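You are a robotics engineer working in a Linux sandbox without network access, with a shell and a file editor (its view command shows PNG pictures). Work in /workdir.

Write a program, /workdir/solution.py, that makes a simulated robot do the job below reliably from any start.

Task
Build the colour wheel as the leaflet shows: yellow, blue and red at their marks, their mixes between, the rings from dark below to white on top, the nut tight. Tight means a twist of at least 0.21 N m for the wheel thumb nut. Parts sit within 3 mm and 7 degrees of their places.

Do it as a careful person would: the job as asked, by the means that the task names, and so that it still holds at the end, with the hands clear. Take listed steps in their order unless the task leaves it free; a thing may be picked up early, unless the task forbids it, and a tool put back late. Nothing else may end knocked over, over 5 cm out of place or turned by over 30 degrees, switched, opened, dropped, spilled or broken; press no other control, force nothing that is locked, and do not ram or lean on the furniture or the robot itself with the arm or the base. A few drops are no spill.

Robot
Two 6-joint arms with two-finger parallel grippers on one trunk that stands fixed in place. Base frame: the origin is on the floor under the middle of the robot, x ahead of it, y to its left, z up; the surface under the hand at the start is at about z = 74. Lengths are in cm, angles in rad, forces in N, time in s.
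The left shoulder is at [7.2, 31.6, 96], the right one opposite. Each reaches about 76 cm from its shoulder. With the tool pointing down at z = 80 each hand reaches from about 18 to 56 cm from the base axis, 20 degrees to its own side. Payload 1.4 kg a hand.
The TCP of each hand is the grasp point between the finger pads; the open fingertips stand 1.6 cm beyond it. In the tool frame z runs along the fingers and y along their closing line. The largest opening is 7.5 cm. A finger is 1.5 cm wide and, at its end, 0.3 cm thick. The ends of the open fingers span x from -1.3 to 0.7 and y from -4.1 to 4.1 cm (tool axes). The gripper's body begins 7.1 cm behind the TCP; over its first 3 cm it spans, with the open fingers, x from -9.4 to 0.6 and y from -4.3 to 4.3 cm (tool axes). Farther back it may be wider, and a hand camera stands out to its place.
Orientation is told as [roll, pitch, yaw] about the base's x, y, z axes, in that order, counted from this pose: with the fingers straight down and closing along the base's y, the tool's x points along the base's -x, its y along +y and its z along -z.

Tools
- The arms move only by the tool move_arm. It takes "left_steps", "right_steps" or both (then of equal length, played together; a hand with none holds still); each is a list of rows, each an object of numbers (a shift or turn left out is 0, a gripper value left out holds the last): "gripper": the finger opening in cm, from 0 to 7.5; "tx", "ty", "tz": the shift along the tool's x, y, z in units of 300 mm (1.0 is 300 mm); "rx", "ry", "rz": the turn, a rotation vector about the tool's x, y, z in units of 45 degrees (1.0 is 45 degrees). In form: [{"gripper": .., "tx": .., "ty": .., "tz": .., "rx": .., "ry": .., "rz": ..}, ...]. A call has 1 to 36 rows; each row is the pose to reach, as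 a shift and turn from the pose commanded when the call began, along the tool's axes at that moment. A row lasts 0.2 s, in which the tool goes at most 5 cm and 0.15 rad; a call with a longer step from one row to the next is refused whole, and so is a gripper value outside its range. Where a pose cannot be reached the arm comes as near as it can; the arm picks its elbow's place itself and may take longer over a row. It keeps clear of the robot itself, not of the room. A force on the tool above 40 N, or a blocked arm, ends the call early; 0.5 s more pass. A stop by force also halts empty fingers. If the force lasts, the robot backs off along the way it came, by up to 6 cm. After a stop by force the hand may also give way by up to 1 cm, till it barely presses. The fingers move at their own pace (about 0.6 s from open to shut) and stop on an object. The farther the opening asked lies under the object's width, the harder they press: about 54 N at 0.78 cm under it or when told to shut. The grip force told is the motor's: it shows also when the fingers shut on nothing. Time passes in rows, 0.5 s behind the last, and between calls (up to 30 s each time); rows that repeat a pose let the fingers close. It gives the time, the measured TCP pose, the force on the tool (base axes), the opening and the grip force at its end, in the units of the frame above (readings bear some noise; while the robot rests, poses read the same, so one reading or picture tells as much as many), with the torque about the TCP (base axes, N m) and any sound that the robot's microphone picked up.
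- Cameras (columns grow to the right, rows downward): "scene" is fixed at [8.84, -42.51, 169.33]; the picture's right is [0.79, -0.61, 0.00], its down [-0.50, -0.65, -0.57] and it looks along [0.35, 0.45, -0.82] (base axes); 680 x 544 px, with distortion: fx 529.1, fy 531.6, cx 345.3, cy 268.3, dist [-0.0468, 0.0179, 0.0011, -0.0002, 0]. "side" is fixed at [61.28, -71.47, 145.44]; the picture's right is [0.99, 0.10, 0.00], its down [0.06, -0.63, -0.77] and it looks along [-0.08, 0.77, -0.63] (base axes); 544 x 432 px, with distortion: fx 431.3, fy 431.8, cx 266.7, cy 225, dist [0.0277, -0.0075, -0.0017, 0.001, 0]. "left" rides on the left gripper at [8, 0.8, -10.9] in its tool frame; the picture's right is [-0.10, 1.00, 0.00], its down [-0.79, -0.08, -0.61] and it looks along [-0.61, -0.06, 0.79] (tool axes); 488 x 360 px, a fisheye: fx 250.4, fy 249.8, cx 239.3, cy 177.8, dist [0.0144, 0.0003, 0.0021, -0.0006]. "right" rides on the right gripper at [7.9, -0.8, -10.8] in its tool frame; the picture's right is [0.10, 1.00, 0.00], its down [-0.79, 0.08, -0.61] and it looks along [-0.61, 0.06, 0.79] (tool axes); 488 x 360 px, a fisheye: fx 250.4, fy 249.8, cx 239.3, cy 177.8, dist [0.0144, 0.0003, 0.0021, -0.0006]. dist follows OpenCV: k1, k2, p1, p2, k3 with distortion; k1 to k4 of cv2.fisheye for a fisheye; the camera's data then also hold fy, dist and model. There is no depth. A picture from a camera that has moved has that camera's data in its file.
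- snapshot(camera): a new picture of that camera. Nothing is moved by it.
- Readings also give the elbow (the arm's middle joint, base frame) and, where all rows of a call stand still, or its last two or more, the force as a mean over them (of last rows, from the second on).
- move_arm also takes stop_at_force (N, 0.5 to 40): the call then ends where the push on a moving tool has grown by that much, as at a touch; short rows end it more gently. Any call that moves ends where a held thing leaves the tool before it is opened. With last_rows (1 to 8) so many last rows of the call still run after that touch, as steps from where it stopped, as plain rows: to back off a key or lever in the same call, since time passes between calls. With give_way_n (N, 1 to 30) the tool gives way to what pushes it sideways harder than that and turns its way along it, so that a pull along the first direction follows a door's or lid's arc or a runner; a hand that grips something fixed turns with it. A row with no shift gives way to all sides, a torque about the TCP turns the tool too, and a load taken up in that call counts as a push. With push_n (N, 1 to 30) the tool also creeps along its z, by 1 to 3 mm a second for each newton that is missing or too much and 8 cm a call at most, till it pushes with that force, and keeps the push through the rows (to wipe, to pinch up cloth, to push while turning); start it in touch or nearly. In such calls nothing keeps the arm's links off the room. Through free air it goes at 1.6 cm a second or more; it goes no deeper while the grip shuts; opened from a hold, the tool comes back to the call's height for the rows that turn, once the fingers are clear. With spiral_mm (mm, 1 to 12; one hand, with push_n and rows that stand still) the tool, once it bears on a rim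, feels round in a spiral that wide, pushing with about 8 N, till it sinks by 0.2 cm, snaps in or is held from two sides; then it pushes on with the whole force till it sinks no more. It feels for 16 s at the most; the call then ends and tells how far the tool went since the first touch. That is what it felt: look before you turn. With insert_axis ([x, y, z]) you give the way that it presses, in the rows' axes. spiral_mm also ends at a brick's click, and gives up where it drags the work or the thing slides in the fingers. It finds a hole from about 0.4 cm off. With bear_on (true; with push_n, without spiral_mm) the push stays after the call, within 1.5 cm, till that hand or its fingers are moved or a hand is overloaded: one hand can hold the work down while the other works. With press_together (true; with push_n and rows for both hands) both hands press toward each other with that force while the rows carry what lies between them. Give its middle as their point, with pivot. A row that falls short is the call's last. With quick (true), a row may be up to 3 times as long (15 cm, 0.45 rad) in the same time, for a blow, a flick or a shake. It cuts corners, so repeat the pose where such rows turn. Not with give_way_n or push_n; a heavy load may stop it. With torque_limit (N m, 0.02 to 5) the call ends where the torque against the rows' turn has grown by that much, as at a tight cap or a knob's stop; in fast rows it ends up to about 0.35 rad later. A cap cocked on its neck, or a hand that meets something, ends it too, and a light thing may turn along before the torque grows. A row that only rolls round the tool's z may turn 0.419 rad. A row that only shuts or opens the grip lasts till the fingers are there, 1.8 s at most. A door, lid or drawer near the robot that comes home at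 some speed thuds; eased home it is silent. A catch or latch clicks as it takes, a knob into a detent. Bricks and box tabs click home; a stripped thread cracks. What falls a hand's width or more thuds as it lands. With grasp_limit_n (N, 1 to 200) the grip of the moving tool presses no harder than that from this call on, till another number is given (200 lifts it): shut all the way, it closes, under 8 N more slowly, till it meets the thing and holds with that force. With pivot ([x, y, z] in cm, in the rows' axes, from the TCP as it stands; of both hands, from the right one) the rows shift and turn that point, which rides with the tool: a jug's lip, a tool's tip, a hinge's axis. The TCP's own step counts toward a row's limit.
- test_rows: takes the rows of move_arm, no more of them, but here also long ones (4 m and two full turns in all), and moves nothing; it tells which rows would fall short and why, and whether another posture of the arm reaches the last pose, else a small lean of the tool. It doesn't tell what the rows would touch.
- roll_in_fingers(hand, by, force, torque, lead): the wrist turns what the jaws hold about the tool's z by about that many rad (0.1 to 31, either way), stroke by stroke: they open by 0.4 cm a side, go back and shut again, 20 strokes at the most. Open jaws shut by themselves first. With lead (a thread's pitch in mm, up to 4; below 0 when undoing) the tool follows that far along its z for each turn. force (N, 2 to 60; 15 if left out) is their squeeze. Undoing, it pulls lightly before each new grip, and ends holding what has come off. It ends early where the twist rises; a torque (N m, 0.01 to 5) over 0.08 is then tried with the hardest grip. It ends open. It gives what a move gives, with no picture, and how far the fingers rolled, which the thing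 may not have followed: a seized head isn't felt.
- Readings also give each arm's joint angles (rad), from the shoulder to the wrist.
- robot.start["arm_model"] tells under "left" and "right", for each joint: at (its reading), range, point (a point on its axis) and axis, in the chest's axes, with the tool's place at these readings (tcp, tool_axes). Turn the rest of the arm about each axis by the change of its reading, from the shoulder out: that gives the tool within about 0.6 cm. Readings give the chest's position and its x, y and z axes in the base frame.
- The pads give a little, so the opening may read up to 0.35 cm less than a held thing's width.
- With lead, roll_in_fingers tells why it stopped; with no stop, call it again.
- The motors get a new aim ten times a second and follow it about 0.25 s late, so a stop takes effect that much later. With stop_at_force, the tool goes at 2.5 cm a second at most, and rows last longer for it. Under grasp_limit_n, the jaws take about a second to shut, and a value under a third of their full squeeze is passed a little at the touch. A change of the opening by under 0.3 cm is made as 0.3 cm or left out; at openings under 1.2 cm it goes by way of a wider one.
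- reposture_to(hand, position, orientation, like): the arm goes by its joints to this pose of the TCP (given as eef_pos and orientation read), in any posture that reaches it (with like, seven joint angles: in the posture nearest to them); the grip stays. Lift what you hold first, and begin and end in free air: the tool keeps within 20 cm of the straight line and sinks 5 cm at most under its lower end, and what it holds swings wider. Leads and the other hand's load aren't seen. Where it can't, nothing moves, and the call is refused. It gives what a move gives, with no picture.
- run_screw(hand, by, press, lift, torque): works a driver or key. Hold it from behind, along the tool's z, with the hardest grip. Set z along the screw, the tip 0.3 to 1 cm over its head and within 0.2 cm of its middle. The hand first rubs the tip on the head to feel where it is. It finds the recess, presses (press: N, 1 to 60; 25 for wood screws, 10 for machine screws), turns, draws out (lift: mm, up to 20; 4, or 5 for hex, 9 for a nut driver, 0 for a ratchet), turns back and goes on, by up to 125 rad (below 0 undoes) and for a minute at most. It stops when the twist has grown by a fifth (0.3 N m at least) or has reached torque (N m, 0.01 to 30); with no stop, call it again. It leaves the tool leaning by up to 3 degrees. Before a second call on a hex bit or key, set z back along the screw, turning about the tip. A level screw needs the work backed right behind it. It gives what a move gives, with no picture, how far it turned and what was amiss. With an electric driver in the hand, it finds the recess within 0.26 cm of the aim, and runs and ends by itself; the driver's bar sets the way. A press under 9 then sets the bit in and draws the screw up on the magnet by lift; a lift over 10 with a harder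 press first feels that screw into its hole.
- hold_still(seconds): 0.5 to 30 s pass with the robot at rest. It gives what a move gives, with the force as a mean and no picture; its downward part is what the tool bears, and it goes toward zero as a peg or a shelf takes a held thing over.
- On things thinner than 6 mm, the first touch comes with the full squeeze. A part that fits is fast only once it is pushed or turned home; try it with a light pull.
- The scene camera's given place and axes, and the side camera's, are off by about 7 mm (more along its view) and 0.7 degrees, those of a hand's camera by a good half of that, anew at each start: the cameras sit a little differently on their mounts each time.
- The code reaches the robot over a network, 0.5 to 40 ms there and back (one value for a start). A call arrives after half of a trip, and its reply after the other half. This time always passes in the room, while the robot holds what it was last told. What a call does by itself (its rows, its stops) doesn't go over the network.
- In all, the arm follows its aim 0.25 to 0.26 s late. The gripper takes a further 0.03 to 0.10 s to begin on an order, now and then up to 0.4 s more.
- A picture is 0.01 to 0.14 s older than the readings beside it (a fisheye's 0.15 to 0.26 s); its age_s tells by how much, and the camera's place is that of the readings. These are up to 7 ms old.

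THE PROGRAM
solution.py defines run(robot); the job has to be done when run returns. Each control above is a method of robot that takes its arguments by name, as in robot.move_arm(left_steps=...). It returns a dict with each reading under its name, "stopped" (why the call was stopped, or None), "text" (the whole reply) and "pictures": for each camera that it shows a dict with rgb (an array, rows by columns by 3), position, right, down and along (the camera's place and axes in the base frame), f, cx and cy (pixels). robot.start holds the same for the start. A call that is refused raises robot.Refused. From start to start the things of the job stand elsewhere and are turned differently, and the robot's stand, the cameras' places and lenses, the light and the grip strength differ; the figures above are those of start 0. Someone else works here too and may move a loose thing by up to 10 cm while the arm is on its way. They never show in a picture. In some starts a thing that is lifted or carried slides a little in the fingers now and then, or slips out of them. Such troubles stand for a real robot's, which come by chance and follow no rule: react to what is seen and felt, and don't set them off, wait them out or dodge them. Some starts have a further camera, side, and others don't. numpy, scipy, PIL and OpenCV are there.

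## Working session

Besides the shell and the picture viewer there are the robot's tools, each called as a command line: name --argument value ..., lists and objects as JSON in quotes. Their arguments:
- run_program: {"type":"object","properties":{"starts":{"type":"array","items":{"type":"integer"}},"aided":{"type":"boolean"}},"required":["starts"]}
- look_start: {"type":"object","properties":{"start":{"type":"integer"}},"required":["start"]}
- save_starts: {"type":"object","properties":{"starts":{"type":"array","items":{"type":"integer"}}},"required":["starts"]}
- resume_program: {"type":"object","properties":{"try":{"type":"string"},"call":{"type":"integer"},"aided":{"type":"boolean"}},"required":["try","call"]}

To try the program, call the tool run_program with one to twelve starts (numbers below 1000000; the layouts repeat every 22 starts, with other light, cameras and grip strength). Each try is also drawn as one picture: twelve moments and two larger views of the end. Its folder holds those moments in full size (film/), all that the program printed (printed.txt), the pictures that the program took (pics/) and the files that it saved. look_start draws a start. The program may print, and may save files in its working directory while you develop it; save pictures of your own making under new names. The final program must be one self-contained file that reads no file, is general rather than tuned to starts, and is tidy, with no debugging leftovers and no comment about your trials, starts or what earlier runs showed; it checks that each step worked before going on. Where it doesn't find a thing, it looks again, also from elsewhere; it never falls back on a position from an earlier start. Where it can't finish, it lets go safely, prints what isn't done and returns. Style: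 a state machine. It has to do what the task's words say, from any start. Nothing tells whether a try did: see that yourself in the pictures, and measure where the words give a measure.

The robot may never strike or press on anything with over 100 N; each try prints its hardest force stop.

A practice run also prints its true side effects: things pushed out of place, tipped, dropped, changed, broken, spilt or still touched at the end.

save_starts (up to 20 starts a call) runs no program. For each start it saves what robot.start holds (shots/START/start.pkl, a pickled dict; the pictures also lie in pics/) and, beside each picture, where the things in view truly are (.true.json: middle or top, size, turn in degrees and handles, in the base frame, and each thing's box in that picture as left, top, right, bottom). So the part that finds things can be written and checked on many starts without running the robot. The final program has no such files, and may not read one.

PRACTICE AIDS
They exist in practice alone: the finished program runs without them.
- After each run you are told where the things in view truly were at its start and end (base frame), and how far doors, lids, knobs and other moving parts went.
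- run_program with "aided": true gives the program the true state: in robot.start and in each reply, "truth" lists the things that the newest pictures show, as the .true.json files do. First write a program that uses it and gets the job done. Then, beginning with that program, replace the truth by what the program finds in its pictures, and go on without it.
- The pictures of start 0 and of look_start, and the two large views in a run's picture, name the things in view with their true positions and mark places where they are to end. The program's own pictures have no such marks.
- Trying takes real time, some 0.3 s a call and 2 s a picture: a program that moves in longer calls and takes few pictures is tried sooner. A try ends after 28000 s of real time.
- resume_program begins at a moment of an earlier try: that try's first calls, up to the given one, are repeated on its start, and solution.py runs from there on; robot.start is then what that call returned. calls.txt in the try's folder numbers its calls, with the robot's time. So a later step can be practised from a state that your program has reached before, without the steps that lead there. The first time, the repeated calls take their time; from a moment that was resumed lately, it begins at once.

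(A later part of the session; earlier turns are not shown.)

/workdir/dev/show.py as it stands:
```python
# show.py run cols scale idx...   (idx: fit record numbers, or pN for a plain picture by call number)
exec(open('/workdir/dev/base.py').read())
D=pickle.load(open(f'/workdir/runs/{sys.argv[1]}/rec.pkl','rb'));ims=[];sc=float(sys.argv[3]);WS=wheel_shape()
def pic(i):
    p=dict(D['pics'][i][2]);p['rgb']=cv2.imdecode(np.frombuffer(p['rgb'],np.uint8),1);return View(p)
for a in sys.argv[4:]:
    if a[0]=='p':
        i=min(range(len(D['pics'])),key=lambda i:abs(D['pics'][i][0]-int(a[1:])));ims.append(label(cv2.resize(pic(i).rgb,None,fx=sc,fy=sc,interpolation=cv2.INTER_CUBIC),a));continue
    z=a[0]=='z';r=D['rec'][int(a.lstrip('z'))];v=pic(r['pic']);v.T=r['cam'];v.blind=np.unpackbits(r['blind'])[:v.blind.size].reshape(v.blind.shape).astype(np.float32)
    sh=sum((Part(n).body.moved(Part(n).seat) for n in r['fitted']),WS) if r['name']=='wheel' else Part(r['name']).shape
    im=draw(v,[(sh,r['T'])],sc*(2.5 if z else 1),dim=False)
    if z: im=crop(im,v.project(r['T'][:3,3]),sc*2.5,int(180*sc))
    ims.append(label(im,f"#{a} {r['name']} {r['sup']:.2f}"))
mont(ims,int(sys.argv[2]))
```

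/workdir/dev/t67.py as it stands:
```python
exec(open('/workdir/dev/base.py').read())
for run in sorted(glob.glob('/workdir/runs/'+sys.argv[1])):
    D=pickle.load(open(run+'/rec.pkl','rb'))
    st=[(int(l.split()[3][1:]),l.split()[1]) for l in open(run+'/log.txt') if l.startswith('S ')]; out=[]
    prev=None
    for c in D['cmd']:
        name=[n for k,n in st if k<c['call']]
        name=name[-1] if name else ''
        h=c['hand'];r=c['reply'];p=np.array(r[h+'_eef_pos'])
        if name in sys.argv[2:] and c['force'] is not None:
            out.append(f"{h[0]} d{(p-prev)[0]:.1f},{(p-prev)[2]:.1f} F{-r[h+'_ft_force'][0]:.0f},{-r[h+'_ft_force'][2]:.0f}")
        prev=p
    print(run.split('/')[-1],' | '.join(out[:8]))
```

```bash
cd /workdir; for r in 2 30; do echo == $r; grep -E "DROP|ONWHEEL|REPLY|DRAG|^S (pick|survey|regrasp|set_down|make_room|locate|draw)" runs/047_start$r/log.txt | awk '/DROP/{f=1} f' | sed -e "s/'name': '[a-z ]*', //; s/'size[^]]*], //; s/, 'foot_top.*//; s/array//g" | cut -c1-150 | grep -v "^S pick.*a[12] \|thud" | head -70; done; python dev/t67.py '047_start30' return_wheel
```

```text
== 2
DROP lime [0.16 0.63 5.14]
S survey lime c387 t1064 a3 
   #148 ONWHEEL lime (([45.33, 14.36, 79.58]), 'tilt0') 1s [{'centre': [44.5, 14.4, 79.7], 'yaw': 101.0, 'tilt': 180
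S pick lime c413 t1170 a5 left cost1.5 lean20 finalTrue op5.7 directTrue at[45.48 14.44 79.6 ] tilt0
DROP amber [ 5.3  -0.74  7.47]
S survey amber c440 t1239 a2 
   DRAG [49.12  8.03 78.94] tilt90 plan 11.8 ('left', 'lean5', 'roll33', 'room5.1', ([ 4.91,  1.72, -0.  ]))
S pick amber c451 t1285 a4 left cost7.7 lean35 finalFalse op6.0 directFalse at[49.59  8.35 78.98] tilt44
S set_down amber c458 t1307 a4 
S pick amber c467 t1330 a5 left cost0.8 lean10 finalTrue op5.7 directTrue at[48.75 35.92 76.1 ] tilt0
  REPLY move_arm stopped in row 11 (left hand): the held thing left the tool; the commanded pose is now the measured one []
   #183 ONWHEEL vermilion None 0s [{'centre': [61.2, 42.9, 75.5], 'yaw': 124.0, 'tilt': 18
   #185 ONWHEEL vermilion None 0s [{'centre': [61.2, 42.9, 75.5], 'yaw': 124.0, 'tilt': 18
S survey vermilion c500 t1418 a5 
S pick vermilion c504 t1433 a6 left cost5.6 lean25 finalFalse op6.9 directFalse at[62.15 42.99 75.48] tilt17
S set_down vermilion c511 t1452 a6 
S pick vermilion c519 t1469 a7 left cost0.5 lean10 finalTrue op5.7 directTrue at[48.5  35.98 76.1 ] tilt0
DROP vermilion [-0.03 -1.45  7.34]
   #196 ONWHEEL vermilion None 6s [{'centre': [44.2, 4.5, 79.0], 'yaw': -39.0, 'tilt': 90
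   #198 ONWHEEL vermilion (([45.24,  4.11, 78.94]), 'tilt88') 3s [{'centre': [44.2, 4.5, 79.0], 'yaw': -39.0, 'tilt': 90
   DRAG [45.2   4.33 78.98] tilt90 plan 11.1 ('left', 'lean5', 'roll-3', 'room3.8', ([ 3.2,  4.1, -0. ]))
S pick vermilion c545 t1557 a10 right cost6.6 lean40 finalFalse op6.9 directFalse at[46.91  6.08 77.8 ] tilt0
S set_down vermilion c554 t1589 a10 
S pick vermilion c563 t1614 a11 left cost0.6 lean10 finalTrue op5.7 directTrue at[30.81 -7.97 74.9 ] tilt0
   DRAG [ 71.4 -27.6  76.1] tilt0 plan 11.6 ('right', 'lean46', 'roll-6', 'room1.6', ([-6.76, -1.81,  0.  ]))
S set_down magenta c607 t1743 a2 
S pick magenta c615 t1763 a3 right cost0.9 lean20 finalTrue op5.7 directTrue at[ 45.57 -16.27  76.1 ] tilt0
DROP magenta [-4.93 -2.71  7.52]
S survey magenta c624 t1786 a4 
   DRAG [41.9   8.2  79.07] tilt52 plan 1.0 ('left', 'lean40', 'roll-3', 'room10.7', ([ 3.91,  3.43, -0.  ]))
S pick magenta c635 t1827 a6 right cost1.4 lean25 finalTrue op5.7 directTrue at[42.36  8.39 77.8 ] tilt0
DROP black [-1.05 -5.5  11.95]
   #258 ONWHEEL black (([43.73,  3.16, 78.83]), 'tilt29') 1s [{'centre': [42.8, 3.1, 78.9], 'yaw': -52.0, 'tilt': 36
S pick black c675 t1941 a4 left cost1.9 lean40 finalTrue op6.2 directTrue at[43.62  3.1  78.72] tilt31
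DROP umber [ 2.61 -2.15 11.76]
S survey umber c703 t2020 a2 
   #274 ONWHEEL umber (([47.25,  5.63, 79.  ]), 'tilt31') 3s [{'centre': [46.5, 5.6, 78.7], 'yaw': -145.0, 'tilt': 30
S pick umber c715 t2063 a5 left cost1.7 lean35 finalTrue op6.2 directTrue at[47.49  5.6  78.7 ] tilt30
DROP ochre [-4.04 -0.72 11.52]
S survey ochre c744 t2146 a2 
   DRAG [41.99 10.82 79.13] tilt89 plan 9.3 ('left', 'lean5', 'roll-39', 'room8.1', ([-5.18,  0.4 , -0.  ]))
S pick ochre c757 t2192 a4 left cost5.4 lean50 finalTrue op6.2 directTrue at[40.59 10.94 79.03] tilt45
DROP sand [-0.24  5.69 11.53]
   #304 ONWHEEL sand None 5s []
   #306 ONWHEEL sand (([44.9 , 11.43, 78.91]), 'tilt89') 7s []
   DRAG [44.97 11.36 79.12] tilt90 plan None None
S make_room sand c792 t2289 a3 
   DRAG [44.9  11.39 79.12] tilt89 plan 7.8 None
S pick sand c794 t2297 a4 left cost7.8 lean65 finalFalse op5.7 directFalse at[44.9  11.39 79.12] tilt89
S set_down sand c803 t2327 a4 
S pick sand c812 t2352 a5 left cost0.4 lean15 finalTrue op6.2 directTrue at[48.42 27.71 76.  ] tilt0
DROP white [ 0.1  -2.67 12.07]
S survey white c840 t2425 a2 
   DRAG [32.81 11.9  79.13] tilt52 plan 8.4 ('right', 'lean30', 'roll-6', 'room10.3', ([ 5.02, -1.35,  0.  ]))
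   DRAG [33.74 11.45 78.32] tilt71 plan 7.9 ('right', 'lean30', 'roll-6', 'room8.7', ([-5.03,  1.34,  0.  ]))
S pick white c860 t2502 a5 left cost1.8 lean40 finalTrue op6.2 directTrue at[32.05 11.62 78.94] tilt46
   #343 ONWHEEL white (([44.79,  3.17, 78.64]), 'tilt29') 6s []
S pick white c868 t2532 a8 right cost5.3 lean45 finalTrue op6.2 directTrue at[44.63  3.19 78.85] tilt36
S set_down nut c895 t2603 a1 
DROP nut [ 1.73 -0.59 11.49]
S survey nut c913 t2655 a3 
   #364 ONWHEEL nut None 4s []
   #366 ONWHEEL nut None 6s []
S survey nut c922 t2690 a6 
   #372 ONWHEEL nut None 5s []
   #374 ONWHEEL nut (([48.09,  5.74, 77.7 ]), 'tilt0') 4s []
S pick nut c935 t2749 a9 left cost5.2 lean0 finalFalse op5.0 directFalse at[48.15  6.01 77.96] tilt14
S survey nut c939 t2765 a11 
   #388 ONWHEEL nut None 5s []
   #390 ONWHEEL nut (([52.57, 10.84, 80.17]), 'tilt44') 5s []
== 30
DROP lime [0.16 0.63 5.14]
   #133 ONWHEEL lime (([48.51, 10.22, 77.88]), 'tilt0') 1s [{'centre': [48.5, 8.2, 77.9], 'yaw': -24.0, 'tilt': 0
   DRAG [48.51 10.14 77.8 ] tilt0 plan 8.7 ('left', 'lean5', 'roll-54', 'room3.5', ([-2.5,  0. ,  0. ]))
   DRAG [48.35 10.23 77.8 ] tilt0 plan 13.5 ('left', 'lean15', 'roll-54', 'room8.1', ([-2.5,  0. ,  0. ]))
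S pick lime c371 t1082 a5 left cost8.2 lean20 finalFalse op6.0 directFalse at[47.93 10.25 77.8 ] tilt0
   DRAG [48.01 10.28 77.8 ] tilt0 plan 15.2 ('left', 'lean15', 'roll-54', 'room8.4', ([-2.5,  0. ,  0. ]))
S pick lime c386 t1135 a7 left cost11.2 lean20 finalFalse op6.0 directFalse at[47.19 10.45 77.8 ] tilt0
S set_down lime c392 t1153 a7 
S pick lime c402 t1187 a8 right cost1.3 lean25 finalTrue op5.7 directTrue at[30.74 -7.89 74.9 ] tilt0
  REPLY move_arm stopped in row 11 (left hand): the force on the tool passed its limit at 40 N (the readings are from after the stop); the commanded p
DROP vermilion [ 1.01 -0.06  5.95]
S survey vermilion c453 t1321 a2 
   #168 ONWHEEL vermilion (([48.78,  9.92, 78.95]), 'tilt37') 1s [{'centre': [48.9, 8.0, 79.0], 'yaw': -177.0, 'tilt': 142
S pick vermilion c479 t1413 a4 left cost7.0 lean30 finalFalse op6.4 directFalse at[48.88  9.89 78.88] tilt38
S set_down vermilion c486 t1434 a4 
S pick vermilion c495 t1465 a5 left cost0.7 lean10 finalTrue op5.7 directTrue at[30.96 -7.76 74.9 ] tilt0
S set_down magenta c520 t1538 a1 
DROP magenta [0.55 0.29 5.35]
S survey magenta c540 t1600 a3 
S pick magenta c545 t1615 a4 left cost5.9 lean0 finalFalse op6.9 directFalse at[47.9   9.7  78.59] tilt25
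S set_down magenta c551 t1635 a4 
S pick magenta c560 t1658 a5 left cost0.7 lean10 finalTrue op5.7 directTrue at[33.61 35.98 74.9 ] tilt0
DROP black [-4.98 -3.21  9.01]
   #216 ONWHEEL black (([40.34,  5.16, 79.24]), 'tilt44') 1s [{'centre': [40.5, 3.1, 79.1], 'yaw': -64.0, 'tilt': 45
S pick black c595 t1752 a4 left cost5.4 lean50 finalTrue op6.2 directTrue at[40.25  5.26 79.05] tilt47
DROP umber [-4.93 -2.71 12.52]
S survey umber c623 t1826 a2 
   #232 ONWHEEL umber (([39.88,  5.52, 79.27]), 'tilt47') 3s [{'centre': [40.2, 3.5, 79.1], 'yaw': -106.0, 'tilt': 46
S pick umber c633 t1863 a5 left cost4.6 lean45 finalTrue op5.3 directTrue at[40.13  5.39 79.04] tilt45
DROP ochre [-1.05 -5.5  11.95]
S survey ochre c661 t1938 a2 
   #246 ONWHEEL ochre (([43.64,  3.  , 79.08]), 'tilt44') 1s [{'centre': [43.6, 1.0, 79.1], 'yaw': -174.0, 'tilt': 43
S pick ochre c685 t2024 a4 right cost5.5 lean50 finalTrue op6.2 directTrue at[43.58  3.   79.05] tilt46
DROP sand [ 2.61 -2.15 11.76]
S survey sand c716 t2111 a2 
   #262 ONWHEEL sand None 7s []
   #264 ONWHEEL sand (([48.11,  3.99, 79.23]), 'tilt44') 6s []
S pick sand c729 t2174 a5 right cost3.7 lean45 finalTrue op6.2 directTrue at[47.91  4.07 78.98] tilt42
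DROP white [-4.04 -0.72 11.52]
S survey white c764 t2275 a2 
   DRAG [78.63 28.08 76.34] tilt85 plan None None
S make_room white c772 t2302 a3 
   DRAG [78.64 28.13 76.29] tilt84 plan None None
S make_room white c774 t2307 a4 
   DRAG [78.64 28.05 76.29] tilt84 plan None None
S make_room white c776 t2311 a5 
   DRAG [78.81 28.16 76.29] tilt83 plan None None
S make_room white c778 t2316 a6 
   #296 ONWHEEL white (([34.74, 14.07, 77.41]), 'tilt68') 7s []
S survey white c789 t2367 a10 
   #306 ONWHEEL white (([39.64,  6.85, 79.19]), 'tilt45') 5s []
S pick white c804 t2426 a13 left cost5.4 lean50 finalTrue op6.2 directTrue at[39.53  6.92 79.04] tilt46
DROP nut [ 0.1  -2.67 12.07]
S survey nut c833 t2509 a2 
   #323 ONWHEEL nut None 6s []
   #325 ONWHEEL nut None 6s []
S survey nut c846 t2566 a5 
   #331 ONWHEEL nut (([45.43,  4.14, 77.53]), 'tilt0') 4s []
S survey nut c862 t2628 a9 
   #341 ONWHEEL nut (([50.91, 11.87, 79.38]), 'tilt0') 6s []
S survey nut c879 t2692 a13 
   DRAG [ 79.72 -13.2   75.69] tilt80 plan None None
S make_room nut c884 t2710 a14 
   DRAG [ 79.84 -13.47  75.68] tilt81 plan None None
S make_room nut c886 t2714 a15 
   #359 ONWHEEL nut (([45.43,  4.27, 77.48]), 'tilt1') 4s []
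S pick nut c892 t2737 a18 right cost4.4 lean30 finalFalse op5.0 directFalse at[45.47  4.13 77.6 ] tilt0
S set_down nut c899 t2755 a18 
S pick nut c907 t2780 a19 left cost0.7 lean15 finalTrue op5.0 directTrue at[31.03 23.52 74.7 ] tilt0
047_start30 l d1.7,0.2 F10,8 | l d1.7,0.1 F13,5 | l d1.8,0.0 F14,4 | l d1.7,0.0 F14,4 | l d2.7,0.1 F10,6
```

```bash
cd /workdir; grep -n -B14 -A8 "passed its limit" runs/047_start30/log.txt | cut -c1-170; echo; grep -E "^S (locate|draw)" runs/047_start2/log.txt;  awk '/S draw_wheel/{f=1} f{print; n++} n>32{exit}' runs/047_start2/log.txt | cut -c1-150
```

```text
607-S choose lime c417 t1224 a8 
608-S inspect amber c417 t1224 a1 
609-  c418 r n30 at [ 23.03 -50.94 100.  ] miss [0.03 0.06 0.   0.1  0.16 0.03] op7.49 tw0.01
610-  c419 l n14 at [52.34 52.85 86.92] miss [-0.02 -0.19  0.07 -0.27  0.02 -0.35] op7.49 tw0.01
611-   #153 amber 0.90/67 [-0.12 -0.14  0.24  0.84  0.04  0.98] tilt1
612-S decide amber c420 t1237 a1 
613-S pick amber c420 t1237 a1 left cost1.3 lean25 finalTrue op5.7 directTrue at[53.41 53.43 74.9 ] tilt0
614-  c421 l n14 at [53.63 53.11 80.27] miss [ 0.27  0.01  0.24  0.2  -0.56 -0.3 ] op5.71 tw-0.05
615-   #154 amber 0.82/55 [-0.05 -0.    0.08  0.18 -0.   -0.57] 
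616-  c423 l n11 at [53.25 53.06 76.37] miss [-0.05 -0.03  0.06 -0.   -0.08 -0.11] op5.71 tw0.05
617-  c424 grip (0, 200) op3.80 54.1
618-  c425 l n6 at [52.95 52.92 78.71] miss [-0.32 -0.15 -0.66 -0.41  0.7  -0.04] op3.80 tw0.01
619-   #155 amber 0.92/46 [-0.11 -0.    0.03  0.08  0.25  0.21] 
620-S carry amber c426 t1250 a1 
621:  REPLY move_arm stopped in row 11 (left hand): the force on the tool passed its limit at 40 N (the readings are from after the stop); the commanded pose is now the m
622-  c428 l n45 at [43.19  6.75 88.69] miss [-0.2  -0.13  5.39  0.32  0.53  0.13] op3.80 tw0.03
623-S recover amber c428 t1261 a2 
624-  c430 l n7 at [43.09  6.79 92.31] miss [-0.11  0.04 -0.38  0.37  0.54 -0.07] op3.80 tw-0.01
625-   #156 amber 0.85/41 [ 0.01 -0.02 -0.02  0.09 -0.15  0.23] 
626-S choose amber c431 t1265 a2 
627-S carry amber c431 t1265 a3 
628-S fit_block amber c431 t1265 a3 
629-  RESYNC left

S locate_wheel red c4 t9 a1 
S draw_wheel red c60 t149 a2 
S locate_wheel orange c204 t563 a5 
S draw_wheel violet c220 t604 a1 
S draw_wheel red c60 t149 a2 
  c61 r n30 at [54.97 -2.72 88.09] miss [-0.03  0.01  0.05 -0.17 -0.05 -0.05] op7.50 tw0.07
   #22 wheel 0.90/288 [-0.2  -0.13  0.02 -0.14  0.    0.11] 
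  c63 r n11 at [54.83 -2.81 81.12] miss [ 0.03  0.04  0.06 -0.11 -0.14 -0.08] op7.50 tw0.01
  c64 grip (0,) op0.96 58.2
  c65 r n5 at [53.99 -2.75 80.96] miss [ 1.48  0.07 -0.1   1.36 -2.85 -1.38] F [-6.    0.07  3.  ] op0.96 tw0.12
   #23 wheel 0.82/314 [ 0.1   0.04  0.08  0.02 -0.17 -0.24] 
  c67 r n7 at [51.58 -2.81 80.87] miss [ 1.38  0.02 -0.19  1.25 -2.39 -1.15] F [-6.   -0.03  3.  ] op0.97 tw-0.04
   #24 wheel 0.81/307 [ 0.02  0.02 -0.01 -0.02 -0.01 -1.08] 
  c69 r n7 at [49.22 -2.91 80.91] miss [ 1.32 -0.08 -0.15  1.03 -2.32 -0.95] F [-6. -0.  3.] op0.97 tw-0.08
   #25 wheel 0.79/305 [ 0.03  0.03  0.02  0.03 -0.01 -0.93] 
  c71 r n7 at [46.79 -2.98 80.87] miss [ 1.18 -0.18 -0.19  0.5  -2.38 -0.64] F [-6.    0.08  3.  ] op0.97 tw-0.10
   #26 wheel 0.81/311 [ 0.04  0.02 -0.01 -0.06  0.05  0.04] 
  c73 r n7 at [44.43 -3.05 80.89] miss [ 1.12 -0.35 -0.17  0.2  -2.21 -2.23] F [-5.99  0.25  3.  ] op0.97 tw-0.13
   #27 wheel 0.81/315 [ 0.05  0.    0.   -0.06 -0.   -1.4 ] 
  c75 r n3 at [44.55 -3.15 80.92] miss [ 0.12 -0.1   0.03  0.   -0.16 -0.36] op0.97 tw0.07
  c76 grip (7.5,) op7.46 0.0
  c77 r n12 at [44.   -3.06 88.39] miss [-0.18  0.09 -0.28  0.06  0.46  0.26] op7.46 tw0.00
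   #28 wheel 0.91/295 [ 0.16 -0.03  0.03  0.08 -0.24 -0.31] 
S choose red c78 t196 a2 
S inspect red c78 t196 a3 
  c79 r n19 at [ 35.91 -25.75  87.4 ] miss [-0.11  0.13 -0.37 -0.06  0.61  0.09] op7.46 tw0.04
   #29 teal 0.98/71 [-0.24  0.16  0.05  0.03 -0.82 -1.36] tilt0
   #30 red 0.94/77 [-0.11  0.29 -0.47 -3.67 12.29  2.79] tilt0
S decide red c80 t202 a3 
S pick red c80 t202 a3 right cost2.3 lean15 finalTrue op6.2 directTrue at[ 37.17 -25.37  74.9 ] tilt0
  c81 r n23 at [ 37.2  -25.64  79.86] miss [-0.04 -0.07 -0.13 -0.07  0.49  0.11] op6.16 tw-0.03
   #31 red 0.86/71 [-0.03 -0.08 -0.04  0.14 -0.11 -0.56] 
  c83 r n11 at [ 36.93 -25.58  75.93] miss [-0.27  0.07 -0.23  0.05  0.37  0.08] op6.16 tw0.02
  c84 r n12 at [ 37.12 -25.69  76.21] miss [-0.35  0.04 -0.17 -0.18  0.55 -0.08] op6.16 tw0.08
  c85 grip (0, 200) op5.21 57.9
  c86 r n6 at [ 37.21 -25.56  79.21] miss [-0.    0.12 -0.01  0.3   0.22 -0.01] op5.21 tw0.06
   #32 red 0.68/45 [-0.02  0.01  0.01  0.04 -0.61  0.28] 
```

```bash
cd /workdir; awk '/#374 ONWHEEL/{f=1} f{print}' runs/047_start2/log.txt | grep -v "^S choose\|^S make_room\|^S decide\|wheel 0" | cut -c1-150 | head -36; python dev/show.py 047_start2 3 1.0 364 366 374 376 379 380
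```

```text
   #374 ONWHEEL nut (array([48.09,  5.74, 77.7 ]), 'tilt0') 4s []
S inspect nut c931 t2730 a9 
  c932 r n23 at [ 22.97 -51.11 100.3 ] miss [-0.03 -0.11  0.3  -0.67 -0.47 -2.28] op7.46 tw-0.02
  c934 l n34 at [46.7   3.13 90.04] miss [ 0.1  -0.01  0.34 -0.36 -0.38 -0.02] op7.45 tw0.03
   #375 nut 0.55/24 [ 0.05  0.3  -0.23  0.4   0.03  0.79] tilt0
   #376 nut 0.55/24 [ 0.05  0.29 -0.23  0.41  0.02  2.12] tilt0
   #377 nut 0.74/32 [  0.06   0.27  -0.28   8.15 -11.55   0.75] 
S pick nut c935 t2749 a9 left cost5.2 lean0 finalFalse op5.0 directFalse at[48.15  6.01 77.96] tilt14
  c936 l n26 at [47.7   5.69 82.99] miss [-0.12 -0.09 -0.39  0.19  0.34  0.24] op4.94 tw-0.01
   #378 nut 0.12/6 [-0.35  0.08 -0.12 -0.3  -0.24 -0.08] 
S inspect nut c937 t2758 a10 
  c938 l n26 at [45.06  7.76 89.69] miss [-0.12  0.08 -0.16  0.2   0.16  0.16] op7.45 tw-0.02
   #379 nut 0.11/7 [-1.76 -0.62 -0.42 -7.69 11.4  -1.12] tilt0
   #380 nut 0.11/7 [-1.79 -0.59 -0.37 -7.75 11.35 -0.31] tilt0
   #381 nut 0.09/5 [-1.46 -0.72 -0.41  0.73 -5.97  0.2 ] 
   #382 nut 0.19/7 [ -2.22  -1.48   0.49  99.99  62.68 -81.91] tilt89
S survey nut c939 t2765 a11 
  c940 l n19 at [ 27.85  44.28 100.06] miss [-0.15  0.28  0.06  0.96  0.67 -0.09] op7.45 tw0.01
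   found {'nut': [48.0, 6.0]}
S inspect nut c941 t2772 a12 
  c942 l n20 at [44.04 11.45 87.6 ] miss [-0.19  0.02 -0.35 -0.13  0.48 -0.04] op7.45 tw0.03
   #383 nut 0.20/9 [-0.03  0.09  0.02  0.97 -0.52 -0.98] tilt0
   #384 nut 0.20/9 [-0.04  0.1   0.02  1.   -0.56 -0.93] tilt0
   #385 nut 0.22/10 [ 0.02  0.08 -0.04  1.22  3.28 -0.34] 
   #386 nut 0.27/10 [ -1.46  -0.17   0.85 -48.88  80.89  51.83] tilt89
S search_wheel nut c943 t2779 a13 
  c945 l n40 at [44.38  5.49 99.35] miss [ 0.03 -0.11 -0.   -0.08  0.05 -0.13] op7.45 tw0.01
   #388 ONWHEEL nut None 5s []
  c947 l n22 at [32.48 14.89 98.54] miss [ 0.    0.1   0.29 -0.14 -0.19 -0.05] op7.45 tw0.00
   #390 ONWHEEL nut (array([52.57, 10.84, 80.17]), 'tilt44') 5s []
S inspect nut c948 t2801 a14 
  c949 l n20 at [46.36 10.68 96.18] miss [ 0.07 -0.13  0.03 -0.39 -0.19  0.02] op7.45 tw0.01
   #391 nut 0.39/17 [ -0.5   -0.77  -0.77   6.57 -43.51   1.04] tilt0
   #392 nut 0.43/21 [ -0.5   -0.78  -0.78   5.17 -43.77  -2.39] tilt0
   #393 nut 0.45/23 [-0.77 -0.55  0.22 -4.98 -3.17 12.76] 
   #394 nut 0.52/13 [-1.69 -0.66  0.11 -5.58 44.54  3.86] tilt89
```

View /workdir/v/a.png

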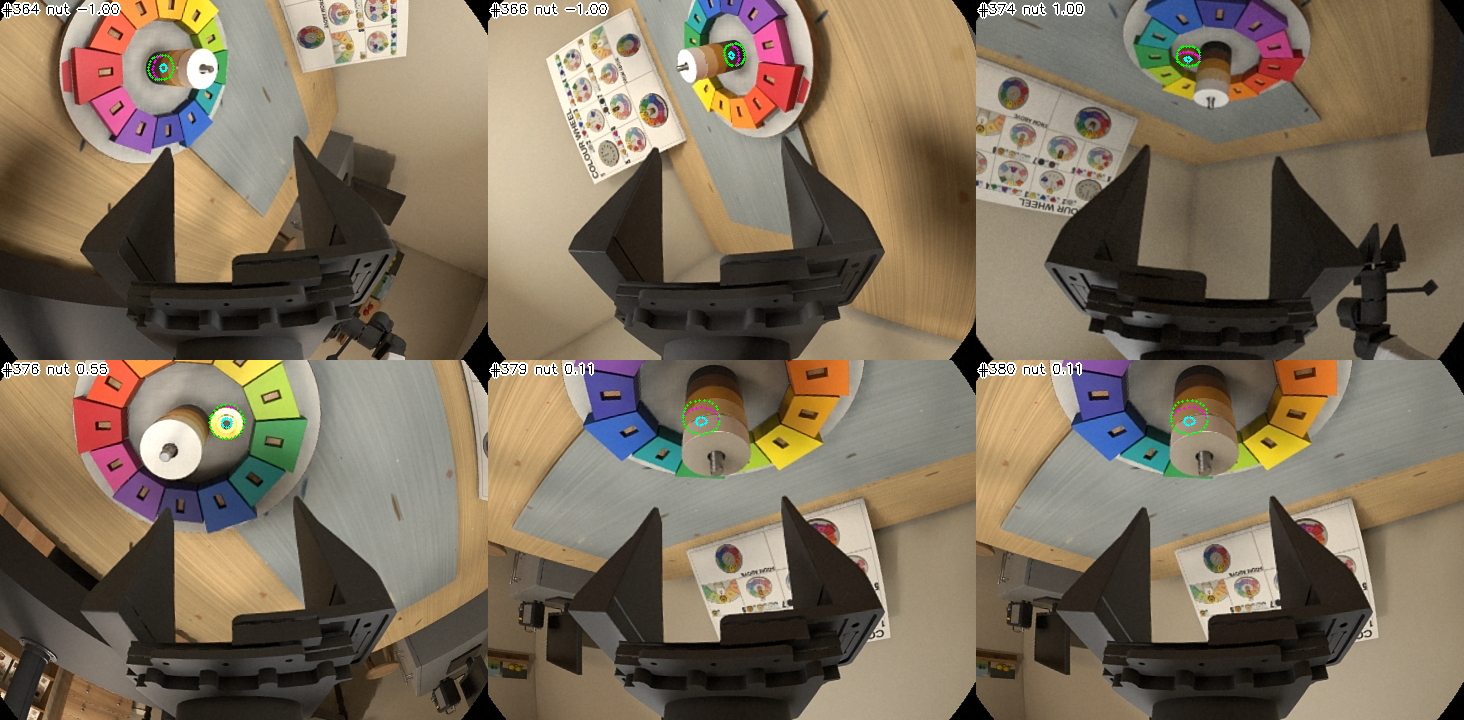

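```bash
cd /workdir; cat mk.sh; wc -l src/*.py dev/shim.py; ls runs | tail -20
```

```text
#!/bin/bash
# mk.sh [config file]: builds solution.py with the dev shim
cd /workdir; python - "$@" <<'P'
import sys,glob
s=''.join(open(f).read() for f in sorted(glob.glob('src/p[0-9]*.py')))
if sys.argv[1:]!=['final']: s+=open('dev/shim.py').read().replace('#CONFIG#',open(sys.argv[1]).read() if sys.argv[1:] else '')
compile(s,'s','exec');open('solution.py','w').write(s)
P
   217 src/p1_geom.py
   312 src/p2_shapes.py
   246 src/p3_find.py
   217 src/p4_arm.py
   369 src/p5_plan.py
   662 src/p6_job.py
   145 dev/shim.py
  2168 total
040_start65
041_start5
042_start5
043_start50
044_start12
044_start22
044_start23
044_start26
044_start30
044_start31
044_start37
044_start38
046_start14
046_start26
046_start31
046_start5
047_start12
047_start2
047_start23
047_start30
```

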